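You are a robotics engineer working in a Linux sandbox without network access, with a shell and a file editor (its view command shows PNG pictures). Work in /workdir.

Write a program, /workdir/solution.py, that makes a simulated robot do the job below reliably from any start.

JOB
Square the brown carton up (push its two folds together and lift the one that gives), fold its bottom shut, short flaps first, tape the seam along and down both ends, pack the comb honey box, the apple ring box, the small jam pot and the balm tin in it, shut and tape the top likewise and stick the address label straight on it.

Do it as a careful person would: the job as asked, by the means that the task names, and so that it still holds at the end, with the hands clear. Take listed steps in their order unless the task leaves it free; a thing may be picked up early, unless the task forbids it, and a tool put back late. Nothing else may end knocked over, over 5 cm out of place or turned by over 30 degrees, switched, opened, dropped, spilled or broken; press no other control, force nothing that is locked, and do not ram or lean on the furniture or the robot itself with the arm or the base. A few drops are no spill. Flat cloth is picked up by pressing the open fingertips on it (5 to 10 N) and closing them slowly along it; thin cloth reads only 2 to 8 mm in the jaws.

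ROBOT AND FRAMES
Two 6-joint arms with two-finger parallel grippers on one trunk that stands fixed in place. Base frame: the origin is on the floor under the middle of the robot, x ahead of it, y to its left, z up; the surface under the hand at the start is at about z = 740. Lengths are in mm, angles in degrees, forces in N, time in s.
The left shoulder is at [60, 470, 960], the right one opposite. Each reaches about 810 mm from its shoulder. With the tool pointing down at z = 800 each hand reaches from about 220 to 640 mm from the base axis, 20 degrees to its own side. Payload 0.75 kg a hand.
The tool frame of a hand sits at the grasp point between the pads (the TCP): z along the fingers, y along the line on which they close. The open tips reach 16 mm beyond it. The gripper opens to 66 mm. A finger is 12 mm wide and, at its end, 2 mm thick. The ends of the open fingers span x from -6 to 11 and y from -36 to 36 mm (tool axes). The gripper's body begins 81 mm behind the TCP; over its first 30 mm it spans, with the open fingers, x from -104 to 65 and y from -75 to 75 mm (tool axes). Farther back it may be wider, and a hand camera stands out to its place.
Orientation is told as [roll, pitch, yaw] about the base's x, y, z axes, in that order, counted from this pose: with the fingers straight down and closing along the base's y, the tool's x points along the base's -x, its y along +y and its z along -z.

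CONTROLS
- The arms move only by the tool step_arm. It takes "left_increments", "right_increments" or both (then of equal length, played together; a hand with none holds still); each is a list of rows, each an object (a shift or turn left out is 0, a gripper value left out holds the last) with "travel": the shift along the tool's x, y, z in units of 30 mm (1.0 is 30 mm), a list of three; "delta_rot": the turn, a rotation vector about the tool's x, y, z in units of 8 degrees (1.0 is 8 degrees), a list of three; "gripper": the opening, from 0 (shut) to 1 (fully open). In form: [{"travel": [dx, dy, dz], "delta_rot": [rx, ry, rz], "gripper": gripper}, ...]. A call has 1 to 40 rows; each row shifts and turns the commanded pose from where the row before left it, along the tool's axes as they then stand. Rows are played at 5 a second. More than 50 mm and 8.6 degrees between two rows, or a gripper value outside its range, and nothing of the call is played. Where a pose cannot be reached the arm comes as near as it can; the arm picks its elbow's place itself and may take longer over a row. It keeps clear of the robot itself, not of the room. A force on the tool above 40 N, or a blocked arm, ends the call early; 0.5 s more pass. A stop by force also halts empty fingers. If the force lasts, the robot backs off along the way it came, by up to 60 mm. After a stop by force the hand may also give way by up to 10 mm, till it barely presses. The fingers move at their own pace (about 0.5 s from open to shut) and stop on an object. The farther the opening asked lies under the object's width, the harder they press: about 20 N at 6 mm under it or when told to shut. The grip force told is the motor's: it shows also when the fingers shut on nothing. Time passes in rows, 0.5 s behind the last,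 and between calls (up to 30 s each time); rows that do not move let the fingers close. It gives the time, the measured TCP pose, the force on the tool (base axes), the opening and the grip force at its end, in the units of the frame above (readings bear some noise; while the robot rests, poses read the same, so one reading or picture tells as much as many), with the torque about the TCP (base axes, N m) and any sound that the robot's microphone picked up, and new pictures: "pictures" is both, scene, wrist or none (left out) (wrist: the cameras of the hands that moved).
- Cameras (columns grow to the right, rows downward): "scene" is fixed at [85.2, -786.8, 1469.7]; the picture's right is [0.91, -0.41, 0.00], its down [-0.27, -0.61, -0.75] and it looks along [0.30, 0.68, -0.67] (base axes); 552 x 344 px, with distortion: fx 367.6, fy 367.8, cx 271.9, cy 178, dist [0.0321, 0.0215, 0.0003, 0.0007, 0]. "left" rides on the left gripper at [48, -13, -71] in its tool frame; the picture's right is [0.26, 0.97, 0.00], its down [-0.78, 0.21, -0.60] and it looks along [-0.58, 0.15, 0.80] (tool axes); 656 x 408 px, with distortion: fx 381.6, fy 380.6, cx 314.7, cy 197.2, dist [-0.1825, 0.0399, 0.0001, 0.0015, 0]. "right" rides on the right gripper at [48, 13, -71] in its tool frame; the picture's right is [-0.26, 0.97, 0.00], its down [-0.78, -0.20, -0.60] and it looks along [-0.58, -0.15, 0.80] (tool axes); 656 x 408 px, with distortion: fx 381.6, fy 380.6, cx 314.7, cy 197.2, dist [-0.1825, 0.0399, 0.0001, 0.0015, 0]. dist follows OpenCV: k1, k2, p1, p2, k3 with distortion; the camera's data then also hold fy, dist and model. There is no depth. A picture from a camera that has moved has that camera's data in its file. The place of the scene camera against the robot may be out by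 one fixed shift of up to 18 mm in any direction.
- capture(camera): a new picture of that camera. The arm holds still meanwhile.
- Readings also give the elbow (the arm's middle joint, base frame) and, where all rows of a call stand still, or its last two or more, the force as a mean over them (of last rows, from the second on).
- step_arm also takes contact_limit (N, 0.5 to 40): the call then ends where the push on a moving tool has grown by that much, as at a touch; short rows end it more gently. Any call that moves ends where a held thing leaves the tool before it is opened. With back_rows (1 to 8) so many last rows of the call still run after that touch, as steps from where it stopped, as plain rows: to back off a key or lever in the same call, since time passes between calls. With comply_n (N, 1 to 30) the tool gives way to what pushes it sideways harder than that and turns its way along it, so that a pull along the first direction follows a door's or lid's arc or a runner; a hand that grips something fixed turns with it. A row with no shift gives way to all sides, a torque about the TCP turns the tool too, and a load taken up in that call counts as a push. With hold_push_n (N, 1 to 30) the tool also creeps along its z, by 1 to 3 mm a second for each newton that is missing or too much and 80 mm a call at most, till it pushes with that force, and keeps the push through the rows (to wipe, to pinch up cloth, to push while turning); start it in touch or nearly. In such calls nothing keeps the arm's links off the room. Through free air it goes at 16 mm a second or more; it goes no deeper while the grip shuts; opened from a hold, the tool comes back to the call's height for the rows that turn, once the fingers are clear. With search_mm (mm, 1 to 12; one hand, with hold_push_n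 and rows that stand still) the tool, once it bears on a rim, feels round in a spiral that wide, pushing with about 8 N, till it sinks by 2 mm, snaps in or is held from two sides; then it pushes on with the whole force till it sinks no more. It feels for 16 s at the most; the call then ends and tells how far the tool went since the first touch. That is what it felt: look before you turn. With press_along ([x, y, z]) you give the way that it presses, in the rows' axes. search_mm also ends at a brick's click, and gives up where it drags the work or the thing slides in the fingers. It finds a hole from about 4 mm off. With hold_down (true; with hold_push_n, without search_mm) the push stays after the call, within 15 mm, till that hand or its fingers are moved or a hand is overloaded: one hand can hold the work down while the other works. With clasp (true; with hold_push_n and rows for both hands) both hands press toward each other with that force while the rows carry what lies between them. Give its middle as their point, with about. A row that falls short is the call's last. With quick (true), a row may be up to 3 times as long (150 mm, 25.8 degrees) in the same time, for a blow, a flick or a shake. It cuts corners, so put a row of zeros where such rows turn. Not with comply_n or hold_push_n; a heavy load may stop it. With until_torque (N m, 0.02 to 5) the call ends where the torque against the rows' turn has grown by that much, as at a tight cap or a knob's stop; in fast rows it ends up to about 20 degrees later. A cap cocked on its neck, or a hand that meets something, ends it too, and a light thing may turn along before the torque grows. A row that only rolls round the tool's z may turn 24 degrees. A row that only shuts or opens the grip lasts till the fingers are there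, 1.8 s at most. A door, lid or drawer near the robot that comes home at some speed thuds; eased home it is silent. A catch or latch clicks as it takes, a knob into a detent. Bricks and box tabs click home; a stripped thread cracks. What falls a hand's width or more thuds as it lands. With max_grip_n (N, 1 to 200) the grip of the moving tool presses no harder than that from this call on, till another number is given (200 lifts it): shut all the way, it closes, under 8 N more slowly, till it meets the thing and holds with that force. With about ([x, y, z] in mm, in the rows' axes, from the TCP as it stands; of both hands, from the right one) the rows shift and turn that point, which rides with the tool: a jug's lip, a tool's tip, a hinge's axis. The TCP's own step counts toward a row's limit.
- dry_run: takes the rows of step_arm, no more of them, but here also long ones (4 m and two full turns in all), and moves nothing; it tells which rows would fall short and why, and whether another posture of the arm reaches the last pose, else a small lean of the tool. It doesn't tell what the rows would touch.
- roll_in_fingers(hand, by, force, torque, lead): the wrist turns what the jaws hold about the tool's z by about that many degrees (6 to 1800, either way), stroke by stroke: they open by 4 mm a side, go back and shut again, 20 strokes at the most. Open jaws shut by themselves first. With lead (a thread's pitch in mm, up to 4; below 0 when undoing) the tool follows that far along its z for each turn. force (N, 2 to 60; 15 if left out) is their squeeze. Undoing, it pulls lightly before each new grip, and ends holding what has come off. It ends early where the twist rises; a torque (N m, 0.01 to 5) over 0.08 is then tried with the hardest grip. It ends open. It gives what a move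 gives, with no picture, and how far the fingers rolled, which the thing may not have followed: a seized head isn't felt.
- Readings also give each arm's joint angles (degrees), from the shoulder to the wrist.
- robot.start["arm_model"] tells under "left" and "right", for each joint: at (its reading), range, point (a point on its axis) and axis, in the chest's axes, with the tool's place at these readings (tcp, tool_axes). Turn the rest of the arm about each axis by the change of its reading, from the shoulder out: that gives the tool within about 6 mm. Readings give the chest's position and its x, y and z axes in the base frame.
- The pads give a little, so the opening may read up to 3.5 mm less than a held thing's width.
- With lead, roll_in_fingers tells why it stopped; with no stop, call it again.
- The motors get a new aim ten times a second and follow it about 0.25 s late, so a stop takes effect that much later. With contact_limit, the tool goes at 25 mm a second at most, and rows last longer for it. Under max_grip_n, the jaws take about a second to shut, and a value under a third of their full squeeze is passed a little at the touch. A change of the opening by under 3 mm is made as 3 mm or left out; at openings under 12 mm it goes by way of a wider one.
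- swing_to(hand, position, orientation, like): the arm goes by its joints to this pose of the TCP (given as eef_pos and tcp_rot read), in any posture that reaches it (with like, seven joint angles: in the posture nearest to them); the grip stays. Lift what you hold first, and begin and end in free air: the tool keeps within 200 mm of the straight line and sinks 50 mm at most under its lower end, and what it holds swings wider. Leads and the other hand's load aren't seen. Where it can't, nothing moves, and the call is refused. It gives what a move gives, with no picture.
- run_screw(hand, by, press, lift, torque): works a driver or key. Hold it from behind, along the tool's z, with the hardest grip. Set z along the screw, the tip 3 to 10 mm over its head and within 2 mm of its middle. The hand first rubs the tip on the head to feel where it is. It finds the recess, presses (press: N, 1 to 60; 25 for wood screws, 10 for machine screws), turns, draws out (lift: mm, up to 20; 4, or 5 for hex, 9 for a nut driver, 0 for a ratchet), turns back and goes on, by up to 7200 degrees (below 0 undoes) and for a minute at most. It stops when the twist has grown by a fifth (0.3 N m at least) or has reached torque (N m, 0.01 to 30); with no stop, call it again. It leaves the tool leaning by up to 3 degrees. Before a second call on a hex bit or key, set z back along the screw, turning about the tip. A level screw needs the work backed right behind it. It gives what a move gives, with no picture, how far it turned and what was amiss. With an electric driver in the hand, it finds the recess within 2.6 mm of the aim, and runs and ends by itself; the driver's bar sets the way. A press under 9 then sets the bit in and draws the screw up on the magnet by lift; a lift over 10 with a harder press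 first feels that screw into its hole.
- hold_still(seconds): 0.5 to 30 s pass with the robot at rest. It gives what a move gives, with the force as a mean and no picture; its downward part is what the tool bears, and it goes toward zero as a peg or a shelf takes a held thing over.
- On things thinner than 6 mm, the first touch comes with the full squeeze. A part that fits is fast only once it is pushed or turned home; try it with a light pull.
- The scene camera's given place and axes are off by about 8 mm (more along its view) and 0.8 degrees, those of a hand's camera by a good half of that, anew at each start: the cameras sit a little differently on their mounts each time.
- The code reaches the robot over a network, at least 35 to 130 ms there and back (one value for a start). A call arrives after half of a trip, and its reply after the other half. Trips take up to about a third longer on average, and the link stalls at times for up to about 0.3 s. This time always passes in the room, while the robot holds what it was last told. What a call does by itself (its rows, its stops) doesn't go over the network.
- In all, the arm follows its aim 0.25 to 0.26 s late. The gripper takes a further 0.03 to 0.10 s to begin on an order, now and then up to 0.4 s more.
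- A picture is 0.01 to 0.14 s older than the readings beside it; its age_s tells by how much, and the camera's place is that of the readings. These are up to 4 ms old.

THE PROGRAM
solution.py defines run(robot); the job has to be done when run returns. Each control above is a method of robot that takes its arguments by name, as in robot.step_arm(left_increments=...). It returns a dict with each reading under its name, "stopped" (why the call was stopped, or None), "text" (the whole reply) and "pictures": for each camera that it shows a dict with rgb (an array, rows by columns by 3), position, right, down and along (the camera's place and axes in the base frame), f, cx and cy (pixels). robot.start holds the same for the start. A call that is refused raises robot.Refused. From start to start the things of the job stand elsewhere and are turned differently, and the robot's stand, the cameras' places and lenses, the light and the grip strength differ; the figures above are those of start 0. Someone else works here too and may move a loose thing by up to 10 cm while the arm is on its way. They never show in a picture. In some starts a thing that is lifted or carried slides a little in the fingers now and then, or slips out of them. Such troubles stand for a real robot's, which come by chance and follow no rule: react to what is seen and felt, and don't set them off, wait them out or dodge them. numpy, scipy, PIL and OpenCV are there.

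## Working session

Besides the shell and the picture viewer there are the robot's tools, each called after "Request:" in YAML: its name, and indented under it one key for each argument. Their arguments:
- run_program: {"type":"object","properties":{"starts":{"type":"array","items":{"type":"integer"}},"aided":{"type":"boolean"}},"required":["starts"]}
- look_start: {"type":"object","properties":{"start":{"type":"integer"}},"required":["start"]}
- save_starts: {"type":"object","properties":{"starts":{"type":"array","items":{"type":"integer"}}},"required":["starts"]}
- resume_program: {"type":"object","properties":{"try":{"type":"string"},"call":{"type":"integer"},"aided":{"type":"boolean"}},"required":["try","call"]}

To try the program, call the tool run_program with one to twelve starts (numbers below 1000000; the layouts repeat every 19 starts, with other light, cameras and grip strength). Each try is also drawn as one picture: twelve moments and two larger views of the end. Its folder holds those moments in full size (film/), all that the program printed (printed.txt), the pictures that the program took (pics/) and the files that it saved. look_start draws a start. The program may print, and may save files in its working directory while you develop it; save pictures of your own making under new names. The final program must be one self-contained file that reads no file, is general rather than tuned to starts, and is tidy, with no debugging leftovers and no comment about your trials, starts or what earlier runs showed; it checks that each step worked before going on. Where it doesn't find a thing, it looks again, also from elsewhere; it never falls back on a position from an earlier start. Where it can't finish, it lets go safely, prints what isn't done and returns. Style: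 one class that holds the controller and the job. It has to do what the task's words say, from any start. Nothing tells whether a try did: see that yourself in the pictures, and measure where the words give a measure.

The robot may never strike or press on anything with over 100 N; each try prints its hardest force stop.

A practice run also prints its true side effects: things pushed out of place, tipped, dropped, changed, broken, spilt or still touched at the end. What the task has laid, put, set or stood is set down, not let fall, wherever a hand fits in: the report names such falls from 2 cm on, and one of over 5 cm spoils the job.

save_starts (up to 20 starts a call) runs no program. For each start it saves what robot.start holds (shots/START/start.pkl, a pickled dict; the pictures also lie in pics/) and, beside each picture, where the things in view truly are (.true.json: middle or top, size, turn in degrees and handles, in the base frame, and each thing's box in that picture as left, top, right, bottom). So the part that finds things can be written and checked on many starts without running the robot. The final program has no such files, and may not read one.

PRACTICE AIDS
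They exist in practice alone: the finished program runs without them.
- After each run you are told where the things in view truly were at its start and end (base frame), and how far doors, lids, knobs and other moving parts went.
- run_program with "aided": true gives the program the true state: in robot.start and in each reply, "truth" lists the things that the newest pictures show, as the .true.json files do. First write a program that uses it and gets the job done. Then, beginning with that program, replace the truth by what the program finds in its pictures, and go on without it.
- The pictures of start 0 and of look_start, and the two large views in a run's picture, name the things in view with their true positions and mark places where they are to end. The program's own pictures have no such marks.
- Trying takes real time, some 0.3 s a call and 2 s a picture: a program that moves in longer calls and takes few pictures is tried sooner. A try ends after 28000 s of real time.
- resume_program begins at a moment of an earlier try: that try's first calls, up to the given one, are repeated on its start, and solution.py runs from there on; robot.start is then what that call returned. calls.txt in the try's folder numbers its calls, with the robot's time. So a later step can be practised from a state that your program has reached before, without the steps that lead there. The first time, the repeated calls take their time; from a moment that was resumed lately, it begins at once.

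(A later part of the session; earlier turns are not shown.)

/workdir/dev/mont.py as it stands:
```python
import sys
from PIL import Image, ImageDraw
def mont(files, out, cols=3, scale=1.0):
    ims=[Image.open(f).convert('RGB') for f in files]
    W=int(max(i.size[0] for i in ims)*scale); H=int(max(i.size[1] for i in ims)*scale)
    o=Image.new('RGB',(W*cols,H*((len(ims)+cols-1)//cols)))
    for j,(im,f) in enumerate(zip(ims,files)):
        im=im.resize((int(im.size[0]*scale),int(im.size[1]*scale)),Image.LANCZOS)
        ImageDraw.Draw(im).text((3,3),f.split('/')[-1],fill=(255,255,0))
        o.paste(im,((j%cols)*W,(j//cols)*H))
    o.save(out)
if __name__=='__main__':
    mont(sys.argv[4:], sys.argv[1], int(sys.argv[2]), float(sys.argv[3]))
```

View /workdir/v/m.png

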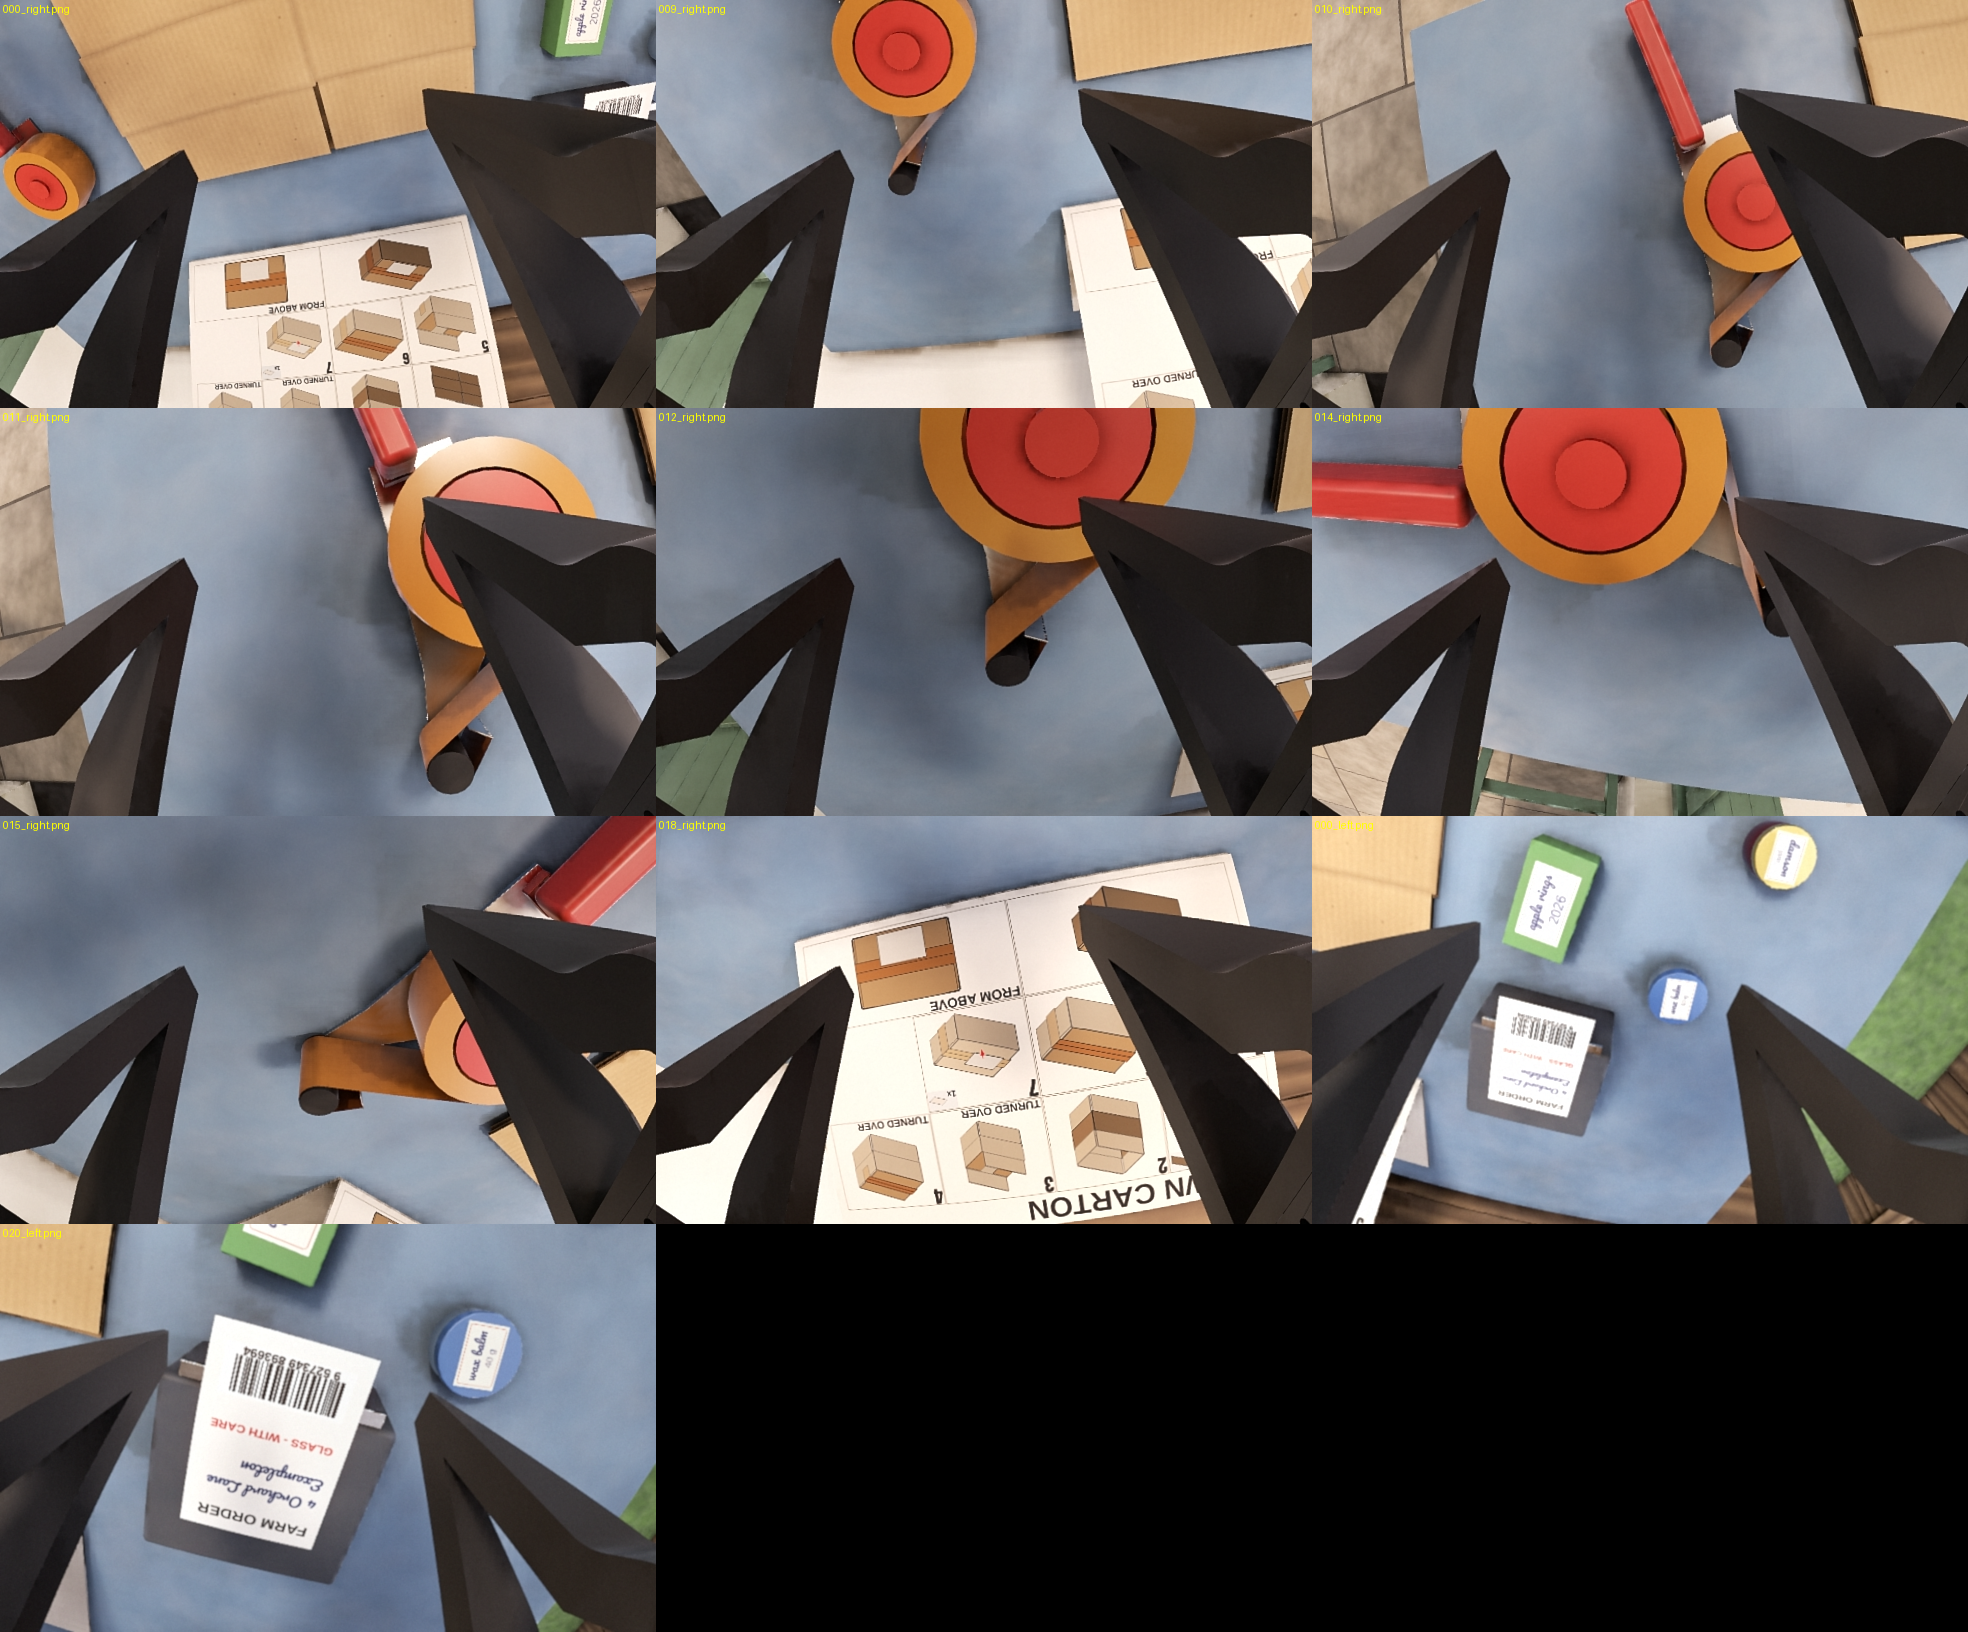

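View /workdir/runs/003_start5/film.png

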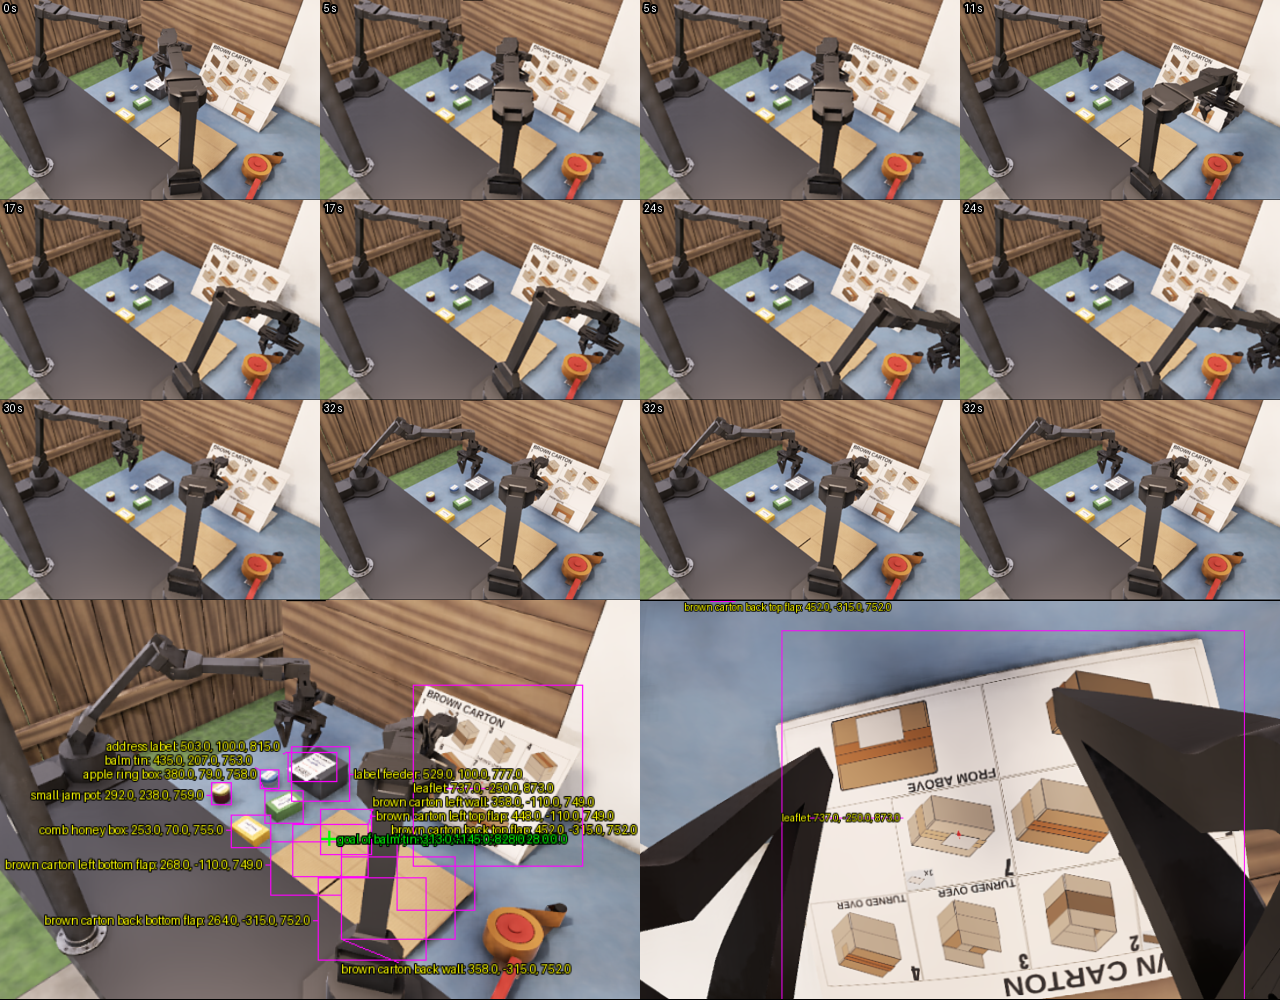

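```bash
cd /workdir && cat > dev/base.py <<'EOF'
import numpy as np, json, pickle, base64, cv2
from scipy.spatial.transform import Rotation as Rot
R0 = np.diag([-1., 1., -1.])
HANDS = ('left', 'right')
UP = np.array([0., 0., 1.])
def A(*a): return np.array(a, float)
def unit(v): v = np.asarray(v, float); return v / np.linalg.norm(v)
def rot(axis, deg): return Rot.from_rotvec(unit(axis) * np.radians(deg)).as_matrix()
def Rx(d): return rot([1, 0, 0], d)
def Ry(d): return rot([0, 1, 0], d)
def Rz(d): return rot([0, 0, 1], d)
def RPY(*rpy): return Rot.from_euler('xyz', rpy, degrees=True).as_matrix() @ R0
def toRPY(R): return Rot.from_matrix(R @ R0).as_euler('xyz', degrees=True)
def frame(z, x=None, y=None):
    z = unit(z)
    if x is not None:
        y = unit(np.cross(z, x)); return np.column_stack([np.cross(y, z), y, z])
    x = unit(np.cross(y, z)); return np.column_stack([x, np.cross(z, x), z])
LINK = np.array([[0, 0, 1.], [0, 1, 0], [-1, 0, 0]])
LIM = np.array([[-175, 175], [-104, 70], [2, 178], [-175, 175], [-105, 126], [-175, 175.]])
def shoulder(h): return A(60, 470 if h == 'left' else -470, 960)
def fk(h, q, pts=False):
    s = -1 if h == 'left' else 1
    R = Rz(s * q[0]) @ Ry(q[1]); e = shoulder(h) + R @ A(59.5, 0, 300)
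    R = R @ Ry(q[2] - 90); w = e + R[:, 0] * 300
    R = R @ Rx(s * q[3]) @ Ry(q[4]) @ Rx(s * q[5]); p = w + R[:, 0] * 200
    return (p, R @ LINK, e, w) if pts else (p, R @ LINK)
def ik(h, p, R, like=None):
    s = -1 if h == 'left' else 1
    w = np.asarray(p) - 200 * R[:, 2] - shoulder(h); r = np.hypot(w[0], w[1]); d = np.linalg.norm(w)
    a = np.hypot(59.5, 300); b = 300.
    if d > a + b - 1: return None
    psi = np.degrees(np.arctan2(w[1], w[0]))
    up = np.degrees(np.arctan2(r, w[2]) - np.arccos((a * a + d * d - b * b) / (2 * a * d)))
    q2 = up - np.degrees(np.arctan2(59.5, 300))
    e = A(a * np.sin(np.radians(up)), a * np.cos(np.radians(up)))
    q3 = np.degrees(np.arctan2(e[1] - w[2], r - e[0])) + 90 - q2
    M = (Rz(psi) @ Ry(q2 + q3 - 90)).T @ R @ LINK.T
    q5 = np.degrees(np.arccos(np.clip(M[0, 0], -1, 1))); q4 = np.degrees(np.arctan2(M[1, 0], -M[2, 0])); q6 = np.degrees(np.arctan2(M[0, 1], M[0, 2]))
    wrap = lambda x: (x + 180) % 360 - 180
    sols = [A(s * psi, q2, q3, s * q4, q5, s * q6), A(s * psi, q2, q3, wrap(s * q4 + 180), -q5, wrap(s * q6 + 180))]
    if like is None: return sols[0]
    return min(sols, key=lambda q: np.abs(q - like).sum())
def margin(q): return -999 if q is None else np.minimum(q - LIM[:, 0], LIM[:, 1] - q).min()
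np.set_printoptions(precision=1, suppress=True, linewidth=200)

class Base:
    def __init__(s, robot, state=None):
        s.r = robot; s.last = robot.start; s.n = 0; s.log = []; s.T = {}
        s.cmd = {h: s.meas(h) for h in HANDS}; s.vars = {}
        if state: s.__dict__.update(pickle.loads(base64.b64decode(state)))
        s.take(robot.start, count=False)
    def take(s, rep, count=True):
        s.last = rep
        if count: s.n += 1
        for t in rep.get('truth') or []: s.T[t['name'].replace('brown carton ', '')] = t
        s.log.append(dict(n=s.n, cmd=dict(s.cmd), rep={k: v for k, v in rep.items() if k != 'pictures'}, T=dict(s.T), vars=dict(s.vars),
                          pics={c: {k: v for k, v in p.items() if k != 'rgb'} for c, p in (rep.get('pictures') or {}).items()}))
        for c, p in (rep.get('pictures') or {}).items():
            cv2.imwrite(f'c{s.n:03d}_{c}.png', p['rgb'][..., ::-1])
        return rep
    def dump(s): pickle.dump(s.log, open('log.pkl', 'wb'))
    def meas(s, h): return np.array(s.last[h + '_eef_pos'], float), RPY(*s.last[h + '_tcp_rot'])
    def q(s, h): return np.array(s.last[h + '_joint angles'])[[0, 1, 3, 4, 5, 6]]
    def status(s):
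        T = s.T; o = ''
        if 'brown carton' in T: t = T['brown carton']; o += f"C{t['centre']} y{t['yaw']} t{t['tilt']} "
        if 'left wall' in T: o += f"W{T['left wall']['now']} "
        for e in ('bottom', 'top'):
            o += e[0] + '[' + ' '.join(f"{w[0]}{T[f'{w} {e} flap']['now']:.0f}" for w in ('left', 'right', 'front', 'back') if f'{w} {e} flap' in T) + '] '
        return o
    def say(s, tag, hands):
        L = s.last; o = f"#{s.n} {L['clock']:.0f}s {tag} "
        for h in hands:
            p, R = s.meas(h)
            o += f"{h[0].upper()}{p} e{p - s.cmd[h][0]} F{np.array(L[h + '_ft_force'])} g{L[h + '_grip_width']} "
        print(o + s.status() + (f" STOP {L['stopped']}" if L['stopped'] else '') + (' SOUND ' + str(L['sound']) if L.get('sound') else ''))
    def move(s, left=None, right=None, v=100., w=30., pics='none', still=0, tag='', **kw):
        """each hand: list of (p, R, g) waypoints (None holds); both lists have equal length"""
        way = {h: (x if isinstance(x, list) else [x]) for h, x in (('left', left), ('right', right)) if x is not None}
        K = max(len(x) for x in way.values()); cur = {h: s.cmd[h] for h in way}; rows = {h: [] for h in way}; poses = {h: [] for h in way}
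        for k in range(K):
            tg = {}; n = 1
            for h in way:
                t = tuple(way[h][min(k, len(way[h]) - 1)]) + (None, None)
                p = cur[h][0] if t[0] is None else np.array(t[0], float); R = cur[h][1] if t[1] is None else t[1]
                rv = Rot.from_matrix(cur[h][1].T @ R).as_rotvec(); tg[h] = (p, R, t[2], rv)
                n = max(n, int(np.ceil(np.linalg.norm(p - cur[h][0]) / (v / 5) - 1e-6)), int(np.ceil(np.degrees(np.linalg.norm(rv)) / (w / 5) - 1e-6)))
            for h in way:
                p, R, g, rv = tg[h]; p0, Ra = cur[h]
                for i in range(n):
                    row = dict(travel=[float(x) for x in Ra.T @ (p - p0) / n / 30], delta_rot=[float(x) for x in np.degrees(rv) / n / 8])
                    if g is not None: row['gripper'] = float(g) / 66
                    rows[h].append(row); Ra = Ra @ Rot.from_rotvec(rv / n).as_matrix(); poses[h].append((p0 + (p - p0) * (i + 1) / n, Ra))
                cur[h] = (p, R)
        for h in way:
            rows[h] += [dict(travel=[0, 0, 0])] * still; poses[h] += [cur[h]] * still
            q = s.q(h)
            for p, R in poses[h]:
                q2 = ik(h, p, R, q)
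                if margin(q2) < 0 or np.abs(q2 - q).max() > 60: print('  IK!', h, p, q, q2); break
                q = q2
        N = len(rows[h]); 
        for i in range(0, N, 40):
            lastc = i + 40 >= N
            rep = s.r.step_arm(**{h + '_increments': rows[h][i:i + 40] for h in way}, pictures=pics if lastc else 'none', **kw)
            for h in way: s.cmd[h] = poses[h][min(i + 39, N - 1)]
            if rep['stopped']:
                s.last = rep
                for h in way: s.cmd[h] = s.meas(h)
            s.take(rep)
            if rep['stopped']: break
        s.say(tag, list(way)); return s.last
    def fix(s, left=None, right=None, pics='none', tag='fix'):
        tg = {}
        for h, t in (('left', left), ('right', right)):
            if t is None: continue
            p, R = s.meas(h); tg[h] = (s.cmd[h][0] + np.array(t[0]) - p, t[1] @ R.T @ s.cmd[h][1])
        return s.move(**tg, pics=pics, still=1, tag=tag)
    def wait(s, t, tag='wait'):
        s.take(s.r.hold_still(seconds=t)); s.say(tag, [])
    def look(s, cam):
        s.take(s.r.capture(camera=cam)); return s.last['pictures'][cam]
    def swing(s, h, p, R, like=None):
        kw = {} if like is None else dict(like=[float(x) for x in np.insert(like, 2, 0)])
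        rep = s.r.swing_to(hand=h, position=[float(x) for x in p], orientation=[float(x) for x in toRPY(R)], **kw)
        s.cmd[h] = (np.array(p, float), R); s.take(rep); s.say('swing', [h]); print('   q', s.q(h))
STATE = None
def run(robot):
    b = Base(robot, STATE)
    try: exp(b)
    finally: b.dump()
EOF
cat > dev/mk.py <<'EOF'
import sys, pickle, base64
src = open('/workdir/dev/base.py').read() + '\n' + open(sys.argv[1]).read()
if len(sys.argv) > 2:
    import glob
    d = glob.glob(f'/workdir/runs/{sys.argv[2]}*')[0]; n = int(sys.argv[3])
    e = [e for e in pickle.load(open(d + '/log.pkl', 'rb')) if e['n'] == n][-1]
    src += '\nSTATE = %r\n' % base64.b64encode(pickle.dumps(dict(n=n, cmd=e['cmd'], T=e['T'], vars=e['vars']))).decode()
open('/workdir/solution.py', 'w').write(src)
EOF
cat > dev/e1.py <<'EOF'
def exp(b):
    c = A(*b.T['brown carton']['centre'])
    yl = c[1] + 120; hinge = A(c[0], c[1] - 120, 743)
    RL = frame(A(0, -np.sin(np.radians(35)), -np.cos(np.radians(35))), x=[-1, 0, 0])
    def RR(t): return frame(A(0, np.sin(np.radians(t)), -np.cos(np.radians(t))), x=[-1, 0, 0])
    tip = lambda p, R: np.array(p) - 16 * R[:, 2]
    pl = A(c[0], yl + 12, 743); pr = hinge + A(0, -185, 0)
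    b.move(left=(tip(pl + 60 * UP, RL), RL, 0), right=(tip(pr + 100 * UP, RR(35)), RR(35), 0), v=150, pics='both', still=1)
    b.move(left=(tip(pl + 15 * UP, RL), RL, 0), right=(tip(pr + 15 * UP, RR(35)), RR(35), 0), v=60, still=1)
    b.fix(left=(tip(pl + 5 * UP, RL), RL), right=(tip(pr + 5 * UP, RR(35)), RR(35)), pics='both')
    for i in range(3):
        b.move(left=(b.cmd['left'][0] - 4 * UP,), right=(b.cmd['right'][0] - 4 * UP,), still=2)
    b.move(left=(b.cmd['left'][0] + A(0, -10, 0),), right=(b.cmd['right'][0] + A(0, 25, 0),), v=30, still=2, pics='both')
    for a in (10, 20, 40, 60, 80, 90):
        r = 155
        p = hinge + A(0, -r * np.cos(np.radians(a)), r * np.sin(np.radians(a)))
        b.move(right=(tip(p, RR(35 + a * .2)), RR(35 + a * .2)), v=50, pics='scene' if a in (20, 60, 90) else 'none', still=1)
    b.wait(3)
    b.move(right=(b.cmd['right'][0] + A(0, -40, 0),), v=40, still=2)
    b.move(right=(b.cmd['right'][0] + A(0, -80, 0),), v=40, still=2, pics='scene')
    b.wait(5); b.wait(20)
    print(b.last['text'])
EOF
python3 dev/mk.py dev/e1.py; python3 -c "
import sys; sys.path.insert(0,'dev')
from base import *
print(fk('left',[52.76, 21.25, 70.13, 0.02, 89.44, 52.66])); print(ik('right',*fk('right',[40,7,97,30,76,-40])),ik('left',*fk('left',[40,7,97,30,76,-40])))"
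```

```text
(array([ 339.1,  102.8, 1010.8]), array([[-1.,  0., -0.],
       [ 0.,  1.,  0.],
       [ 0.,  0., -1.]]))
[ 40.   7.  97.  30.  76. -40.] [ 40.   7.  97.  30.  76. -40.]
```

Request:
run_program:
  starts: [5]
  aided: true

```text
start 5: the program ran to its end; ended at 57 s after 18 calls; force stops 1, the hardest at 42 N; side effects: parcel rings is still touched; picture: runs/004_start5/film.png
truly, at the start (base frame, mm): brown carton middle [358.0, -145.0, 742.0], turned -90.0 degrees; comb honey box middle [253.0, 70.0, 755.0], turned -87.0 degrees; brown carton inside top [313.0, -145.0, 828.0], turned -90.0 degrees; apple ring box middle [380.0, 79.0, 758.0], turned 174.0 degrees; small jam pot middle [292.0, 238.0, 759.0], turned 8.0 degrees; balm tin middle [435.0, 207.0, 753.0], turned -171.0 degrees; address label middle [503.0, 100.0, 815.0], turned -90.0 degrees; label feeder middle [529.0, 100.0, 777.0], turned -90.0 degrees; brown carton left wall middle [358.0, -110.0, 749.0], turned to 2.0 degrees (shut 90.0, open 0.0); brown carton left bottom flap middle [268.0, -110.0, 749.0], turned to 0.0 degrees (shut 90.0, open 0.0); brown carton front bottom flap middle [264.0, -145.0, 742.0], turned to 0.0 degrees (shut 90.0, open 0.0); brown carton left top flap middle [448.0, -110.0, 749.0], turned to 0.0 degrees (shut 90.0, open 0.0); brown carton back wall middle [358.0, -315.0, 752.0], turned to 178.0 degrees (shut 90.0, open 0.0); brown carton back bottom flap middle [264.0, -315.0, 752.0], turned to 0.0 degrees (shut 90.0, open 0.0); brown carton front top flap middle [452.0, -145.0, 742.0], turned to 0.0 degrees (shut 90.0, open 0.0); brown carton back top flap middle [452.0, -315.0, 752.0], turned to 0.0 degrees (shut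 90.0, open 0.0)
truly, at the end (base frame, mm): brown carton middle [364.0, -143.0, 742.0], turned -93.0 degrees; comb honey box middle [253.0, 70.0, 755.0], turned -87.0 degrees; brown carton inside top [320.0, -141.0, 828.0], turned -93.0 degrees; apple ring box middle [380.0, 80.0, 758.0], turned 174.0 degrees; small jam pot middle [292.0, 238.0, 759.0], turned 8.0 degrees; balm tin middle [435.0, 207.0, 753.0], turned -171.0 degrees; address label middle [503.0, 100.0, 815.0], turned -90.0 degrees; brown carton left wall middle [366.0, -108.0, 749.0], turned to 2.0 degrees (shut 90.0, open 0.0); brown carton left bottom flap middle [276.0, -103.0, 749.0], turned to 0.0 degrees (shut 90.0, open 0.0); brown carton left top flap middle [456.0, -113.0, 749.0], turned to 0.0 degrees (shut 90.0, open 0.0); brown carton right wall middle [353.0, -348.0, 745.0], turned to 2.0 degrees (shut 90.0, open 0.0); brown carton front bottom flap middle [271.0, -138.0, 742.0], turned to 0.0 degrees (shut 90.0, open 0.0); brown carton front top flap middle [458.0, -148.0, 742.0], turned to 0.0 degrees (shut 90.0, open 0.0); brown carton back wall middle [355.0, -313.0, 752.0], turned to 178.0 degrees (shut 90.0, open 0.0); brown carton right bottom flap middle [263.0, -343.0, 745.0], turned to -0.0 degrees (shut 90.0, open 0.0); label feeder middle [529.0, 100.0, 777.0], turned -90.0 degrees
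truly, parts that move: brown carton left wall turns from 90 (shut) to 0 (open) degrees: 2 at the start, 2 to 2 on the way, 2 at the end; brown carton left bottom flap turns from 90 (shut) to 0 (open) degrees: 0 at the start, 0 to 0 on the way, 0 at the end; brown carton front bottom flap turns from 90 (shut) to 0 (open) degrees: 0 at the start, 0 to 0 on the way, 0 at the end; brown carton left top flap turns from 90 (shut) to 0 (open) degrees: 0 at the start, 0 to 0 on the way, 0 at the end; brown carton back wall turns from 90 (shut) to 0 (open) degrees: 178 at the start, 178 to 178 on the way, 178 at the end; brown carton back bottom flap turns from 90 (shut) to 0 (open) degrees: 0 at the start, 0 to 0 on the way, 0 at the end; brown carton front top flap turns from 90 (shut) to 0 (open) degrees: 0 at the start, 0 to 0 on the way, 0 at the end; brown carton back top flap turns from 90 (shut) to 0 (open) degrees: 0 at the start, 0 to 0 on the way, 0 at the end
g0.0 R[ 370.3 -457.7  775.6] e[ 5.  -0.6 10.9] F[-7.8  1.6 26.4] g0.0 C[358.0, -145.0, 742.0] y-90.0 t0 W2.0 b[l0 r-0 f0 b0] t[l0 f0 b0] 
#7 12s  L[359.6 -14.5 761.6] e[ 1.1 -1.1 12.5] F[-5.2  8.1  4.2] g0.0 R[ 369.5 -434.9  767.7] e[ 4.2 -2.8  3. ] F[ 2.5 -2.8  3.8] g0.0 C[359.0, -145.0, 745.0] y-91.0 t2 W2.0 b[l0 r-0 f0 b0] t[l0 f0 b0] 
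#8 14s  R[ 357.9 -428.2  776.2] e[-0.1 -0.9 -6.5] F[ 7.6 -1.9 -7.4] g0.0 C[364.0, -143.0, 742.0] y-93.0 t0 W2.0 b[l0 r-0 f0 b0] t[l0 f0 b0] 
#9 15s  R[ 356.5 -421.3  801.4] e[-1.5 -0.6 -7. ] F[ 4.7 -1.5 -6.7] g0.0 C[364.0, -143.0, 742.0] y-93.0 t0 W2.0 b[l0 r-0 f0 b0] t[l0 f0 b0] 
#10 17s  R[ 356.3 -395.7  849.1] e[-1.7 -1.1 -5.2] F[ 5.7 -1.5 -5.3] g0.0 C[364.0, -143.0, 742.0] y-93.0 t0 W2.0 b[l0 r-0 f0 b0] t[l0 f0 b0] 
#11 19s  R[ 356.6 -355.8  882.7] e[-1.4 -1.6 -5.4] F[ 6.5 -2.4 -3.8] g0.0 C[364.0, -143.0, 742.0] y-93.0 t0 W2.0 b[l0 r-0 f0 b0] t[l0 f0 b0] 
#12 21s  R[ 355.4 -307.7  897.6] e[-2.6 -3.4 -8.1] F[ 3.7 -1.6 -4.7] g0.0 C[364.0, -143.0, 742.0] y-93.0 t0 W2.0 b[l0 r-0 f0 b0] t[l0 f0 b0] 
#13 22s  R[ 354.9 -280.8  903.4] e[-3.1 -3.  -4.2] F[-1.9 -1.4 -1.8] g0.0 C[364.0, -143.0, 742.0] y-93.0 t0 W2.0 b[l0 r-0 f0 b0] t[l0 f0 b0] 
#14 26s wait C[364.0, -143.0, 742.0] y-93.0 t0 W2.0 b[l0 r-0 f0 b0] t[l0 f0 b0] 
#15 28s  R[ 357.8 -317.4  903.9] e[-0.2  0.4 -3.7] F[ 4.2  0.9 -2.6] g0.0 C[364.0, -143.0, 742.0] y-93.0 t0 W2.0 b[l0 r-0 f0 b0] t[l0 f0 b0] 
#16 31s  R[ 354.7 -395.7  908. ] e[-3.3  2.1  0.4] F[-7.5  4.1  1. ] g0.0 C[364.0, -143.0, 742.0] y-93.0 t0 W2.0 b[l0 r-0 f0 b0] t[l0 f0 b0] 
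#17 36s wait C[364.0, -143.0, 742.0] y-93.0 t0 W2.0 b[l0 r-0 f0 b0] t[l0 f0 b0] 
#18 57s wait C[364.0, -143.0, 742.0] y-93.0 t0 W2.0 b[l0 r-0 f0 b0] t[l0 f0 b0] 
clock: 56.8
left_eef_pos: [359.3, -16.7, 760.0]
left_tcp_rot: [-35.6, -0.9, -0.4]
left_ft_force: [-1.1, 1.5, 1.3]
left_mean force: [-0.89, 1.49, 2.81]
left_moment: [0.21, -0.03, -0.01]
left_grip_width: 0.0
left_grasp_force: 24.8
left_joint angles: [51.2, 45.6, 0.0, 87.5, 52.2, 27.0, 7.1]
left_elbow: [220.0, 270.0, 1126.9]
right_eef_pos: [357.1, -397.1, 908.3]
right_tcp_rot: [52.7, 0.0, 0.0]
right_ft_force: [-1.1, 1.4, 1.2]
right_mean force: [-2.62, 1.25, 1.37]
right_moment: [-0.04, -0.03, -0.04]
right_grip_width: 0.0
right_grasp_force: 0.1
right_joint angles: [-16.1, 8.6, 0.0, 128.1, 53.0, 73.2, -46.5]
right_elbow: [159.9, -499.1, 1248.0]
chest position: [0.0, 0.1, 959.9]
chest axes: [[1.0, 0.0, 0.0], [0.0, 1.0, 0.0], [0.0, 0.0, 1.0]]
stops so far: 1, the hardest at 42 N
```

```bash
cd /workdir; d=$(ls -d runs/* | tail -1); ls $d; grep -E '^(#|  )' $d/printed.txt
```

```text
c000_left.png
c000_right.png
c000_scene.png
c001_left.png
c001_right.png
c001_scene.png
c003_left.png
c003_right.png
c003_scene.png
c007_left.png
c007_right.png
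c007_scene.png
c009_scene.png
c011_scene.png
c013_scene.png
c016_scene.png
calls.txt
film
film.png
log.pkl
pics
printed.txt
solution.py
#1 3s  L[356.9  -5.2 817.4] e[-1.1 -1.4  1.3] F[-5.2  7.3  2.8] g0.0 R[ 355.  -453.9  857.8] e[-3.   5.3  1.7] F[-7.2  3.8  1.9] g0.0 C[358.0, -145.0, 742.0] y-90.0 t0 W2.0 b[l0 r-0 f0 b0] t[l0 f0 b0] 
#2 6s  L[357.6  -7.  780.1] e[-0.4 -3.2  9. ] F[ 0.8 -1.7  2.7] g0.0 R[ 360.8 -454.3  778.1] e[2.8 4.9 7. ] F[-3.2 -0.4 15. ] g0.0 C[358.0, -145.0, 742.0] y-90.0 t0 W2.0 b[l0 r-0 f0 b0] t[l0 f0 b0] 
#3 7s fix L[358.5  -3.4 761.1] e[0. 0. 0.] F[ 2.  -1.1 -3.8] g0.0 R[ 365.3 -457.1  776.7] e[0. 0. 0.] F[-1.6 -0.3  5.8] g0.0 C[358.0, -145.0, 742.0] y-90.0 t0 W2.0 b[l0 r-0 f0 b0] t[l0 f0 b0]  STOP stopped in row 2 (right hand): the force on the tool passed its limit at 42 N (the readings are from after the stop); the commanded pose is now the measured one
#4 8s  L[358.4  -3.7 761.6] e[-0.1 -0.3  4.5] F[ 0.8 -0.8 -0.5] g0.0 R[ 366.9 -457.1  776.7] e[1.6 0.  4. ] F[-4.3 -0.4 11. ] g0.0 C[358.0, -145.0, 742.0] y-90.0 t0 W2.0 b[l0 r-0 f0 b0] t[l0 f0 b0] 
#5 9s  L[358.7  -5.1 762.4] e[ 0.2 -1.7  9.3] F[-1.4  2.   2.3] g0.0 R[ 368.5 -457.4  776.2] e[ 3.2 -0.3  7.5] F[-8.5  1.7 21.2] g0.0 C[358.0, -145.0, 742.0] y-90.0 t0 W2.0 b[l0 r-0 f0 b0] t[l0 f0 b0] 
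#6 10s  L[358.9  -5.9 761.9] e[ 0.4 -2.5 12.8] F[-1.4  3.4  3.5] g0.0 R[ 370.3 -457.7  775.6] e[ 5.  -0.6 10.9] F[-7.8  1.6 26.4] g0.0 C[358.0, -145.0, 742.0] y-90.0 t0 W2.0 b[l0 r-0 f0 b0] t[l0 f0 b0] 
#7 12s  L[359.6 -14.5 761.6] e[ 1.1 -1.1 12.5] F[-5.2  8.1  4.2] g0.0 R[ 369.5 -434.9  767.7] e[ 4.2 -2.8  3. ] F[ 2.5 -2.8  3.8] g0.0 C[359.0, -145.0, 745.0] y-91.0 t2 W2.0 b[l0 r-0 f0 b0] t[l0 f0 b0] 
#8 14s  R[ 357.9 -428.2  776.2] e[-0.1 -0.9 -6.5] F[ 7.6 -1.9 -7.4] g0.0 C[364.0, -143.0, 742.0] y-93.0 t0 W2.0 b[l0 r-0 f0 b0] t[l0 f0 b0] 
#9 15s  R[ 356.5 -421.3  801.4] e[-1.5 -0.6 -7. ] F[ 4.7 -1.5 -6.7] g0.0 C[364.0, -143.0, 742.0] y-93.0 t0 W2.0 b[l0 r-0 f0 b0] t[l0 f0 b0] 
#10 17s  R[ 356.3 -395.7  849.1] e[-1.7 -1.1 -5.2] F[ 5.7 -1.5 -5.3] g0.0 C[364.0, -143.0, 742.0] y-93.0 t0 W2.0 b[l0 r-0 f0 b0] t[l0 f0 b0] 
#11 19s  R[ 356.6 -355.8  882.7] e[-1.4 -1.6 -5.4] F[ 6.5 -2.4 -3.8] g0.0 C[364.0, -143.0, 742.0] y-93.0 t0 W2.0 b[l0 r-0 f0 b0] t[l0 f0 b0] 
#12 21s  R[ 355.4 -307.7  897.6] e[-2.6 -3.4 -8.1] F[ 3.7 -1.6 -4.7] g0.0 C[364.0, -143.0, 742.0] y-93.0 t0 W2.0 b[l0 r-0 f0 b0] t[l0 f0 b0] 
#13 22s  R[ 354.9 -280.8  903.4] e[-3.1 -3.  -4.2] F[-1.9 -1.4 -1.8] g0.0 C[364.0, -143.0, 742.0] y-93.0 t0 W2.0 b[l0 r-0 f0 b0] t[l0 f0 b0] 
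#14 26s wait C[364.0, -143.0, 742.0] y-93.0 t0 W2.0 b[l0 r-0 f0 b0] t[l0 f0 b0] 
#15 28s  R[ 357.8 -317.4  903.9] e[-0.2  0.4 -3.7] F[ 4.2  0.9 -2.6] g0.0 C[364.0, -143.0, 742.0] y-93.0 t0 W2.0 b[l0 r-0 f0 b0] t[l0 f0 b0] 
#16 31s  R[ 354.7 -395.7  908. ] e[-3.3  2.1  0.4] F[-7.5  4.1  1. ] g0.0 C[364.0, -143.0, 742.0] y-93.0 t0 W2.0 b[l0 r-0 f0 b0] t[l0 f0 b0] 
#17 36s wait C[364.0, -143.0, 742.0] y-93.0 t0 W2.0 b[l0 r-0 f0 b0] t[l0 f0 b0] 
#18 57s wait C[364.0, -143.0, 742.0] y-93.0 t0 W2.0 b[l0 r-0 f0 b0] t[l0 f0 b0] 
```

```bash
cd /workdir; d=$(ls -d runs/* | tail -1); python3 dev/mont.py v/m.png 3 1 $d/c00[137]_*.png; ls -la --time-style=full-iso $d $d/pics $d/film | cut -c30-
```

```text
096 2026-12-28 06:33:04.914592226 +0000 .
096 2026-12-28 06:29:20.310585282 +0000 ..
623 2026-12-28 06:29:21.346585314 +0000 c000_left.png
054 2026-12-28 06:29:21.338585313 +0000 c000_right.png
585 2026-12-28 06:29:21.326585313 +0000 c000_scene.png
593 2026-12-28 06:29:30.494585597 +0000 c001_left.png
602 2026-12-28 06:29:30.482585596 +0000 c001_right.png
061 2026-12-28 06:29:30.470585596 +0000 c001_scene.png
142 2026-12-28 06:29:42.966585982 +0000 c003_left.png
050 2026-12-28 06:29:42.954585982 +0000 c003_right.png
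597 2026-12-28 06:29:42.942851151 +0000 c003_scene.png
122 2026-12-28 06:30:04.618586652 +0000 c007_left.png
970 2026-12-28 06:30:04.610586651 +0000 c007_right.png
328 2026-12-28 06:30:04.598586651 +0000 c007_scene.png
671 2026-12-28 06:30:14.467230685 +0000 c009_scene.png
380 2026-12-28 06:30:26.722587335 +0000 c011_scene.png
905 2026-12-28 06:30:37.818587678 +0000 c013_scene.png
000 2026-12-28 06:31:00.846588390 +0000 c016_scene.png
334 1970-01-01 00:00:00.000000000 +0000 calls.txt
096 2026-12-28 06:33:04.906592226 +0000 film
900 1970-01-01 00:00:00.000000000 +0000 film.png
278 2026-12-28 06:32:09.095877501 +0000 log.pkl
096 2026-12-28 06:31:00.834959683 +0000 pics
726 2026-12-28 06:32:09.092494694 +0000 printed.txt
148 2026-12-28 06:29:20.317175432 +0000 solution.py



96 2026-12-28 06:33:04.906592226 +0000 .
96 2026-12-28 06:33:04.914592226 +0000 ..
70 1970-01-01 00:00:00.000000000 +0000 00_0s.png
15 1970-01-01 00:00:00.000000000 +0000 01_3s.png
40 1970-01-01 00:00:00.000000000 +0000 02_7s.png
77 1970-01-01 00:00:00.000000000 +0000 03_12s.png
54 1970-01-01 00:00:00.000000000 +0000 04_15s.png
15 1970-01-01 00:00:00.000000000 +0000 05_19s.png
77 1970-01-01 00:00:00.000000000 +0000 06_22s.png
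16 1970-01-01 00:00:00.000000000 +0000 07_28s.png
50 1970-01-01 00:00:00.000000000 +0000 08_31s.png
00 1970-01-01 00:00:00.000000000 +0000 09_36s.png
86 1970-01-01 00:00:00.000000000 +0000 10_57s.png
38 1970-01-01 00:00:00.000000000 +0000 11_57s.png



96 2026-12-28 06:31:00.834959683 +0000 .
96 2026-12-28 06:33:04.914592226 +0000 ..
71 1970-01-01 00:00:00.000000000 +0000 000_left.json
67 1970-01-01 00:00:00.000000000 +0000 000_left.png
75 1970-01-01 00:00:00.000000000 +0000 000_right.json
13 1970-01-01 00:00:00.000000000 +0000 000_right.png
73 1970-01-01 00:00:00.000000000 +0000 000_scene.json
11 1970-01-01 00:00:00.000000000 +0000 000_scene.png
72 1970-01-01 00:00:00.000000000 +0000 001_left.json
40 1970-01-01 00:00:00.000000000 +0000 001_left.png
74 1970-01-01 00:00:00.000000000 +0000 001_right.json
02 1970-01-01 00:00:00.000000000 +0000 001_right.png
74 1970-01-01 00:00:00.000000000 +0000 001_scene.json
59 1970-01-01 00:00:00.000000000 +0000 001_scene.png
72 1970-01-01 00:00:00.000000000 +0000 003_left.json
09 1970-01-01 00:00:00.000000000 +0000 003_left.png
74 1970-01-01 00:00:00.000000000 +0000 003_right.json
38 1970-01-01 00:00:00.000000000 +0000 003_right.png
74 1970-01-01 00:00:00.000000000 +0000 003_scene.json
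91 1970-01-01 00:00:00.000000000 +0000 003_scene.png
73 1970-01-01 00:00:00.000000000 +0000 007_left.json
07 1970-01-01 00:00:00.000000000 +0000 007_left.png
72 1970-01-01 00:00:00.000000000 +0000 007_right.json
44 1970-01-01 00:00:00.000000000 +0000 007_right.png
74 1970-01-01 00:00:00.000000000 +0000 007_scene.json
96 1970-01-01 00:00:00.000000000 +0000 007_scene.png
74 1970-01-01 00:00:00.000000000 +0000 009_scene.json
34 1970-01-01 00:00:00.000000000 +0000 009_scene.png
74 1970-01-01 00:00:00.000000000 +0000 011_scene.json
42 1970-01-01 00:00:00.000000000 +0000 011_scene.png
74 1970-01-01 00:00:00.000000000 +0000 013_scene.json
38 1970-01-01 00:00:00.000000000 +0000 013_scene.png
74 1970-01-01 00:00:00.000000000 +0000 017_scene.json
34 1970-01-01 00:00:00.000000000 +0000 017_scene.png
```

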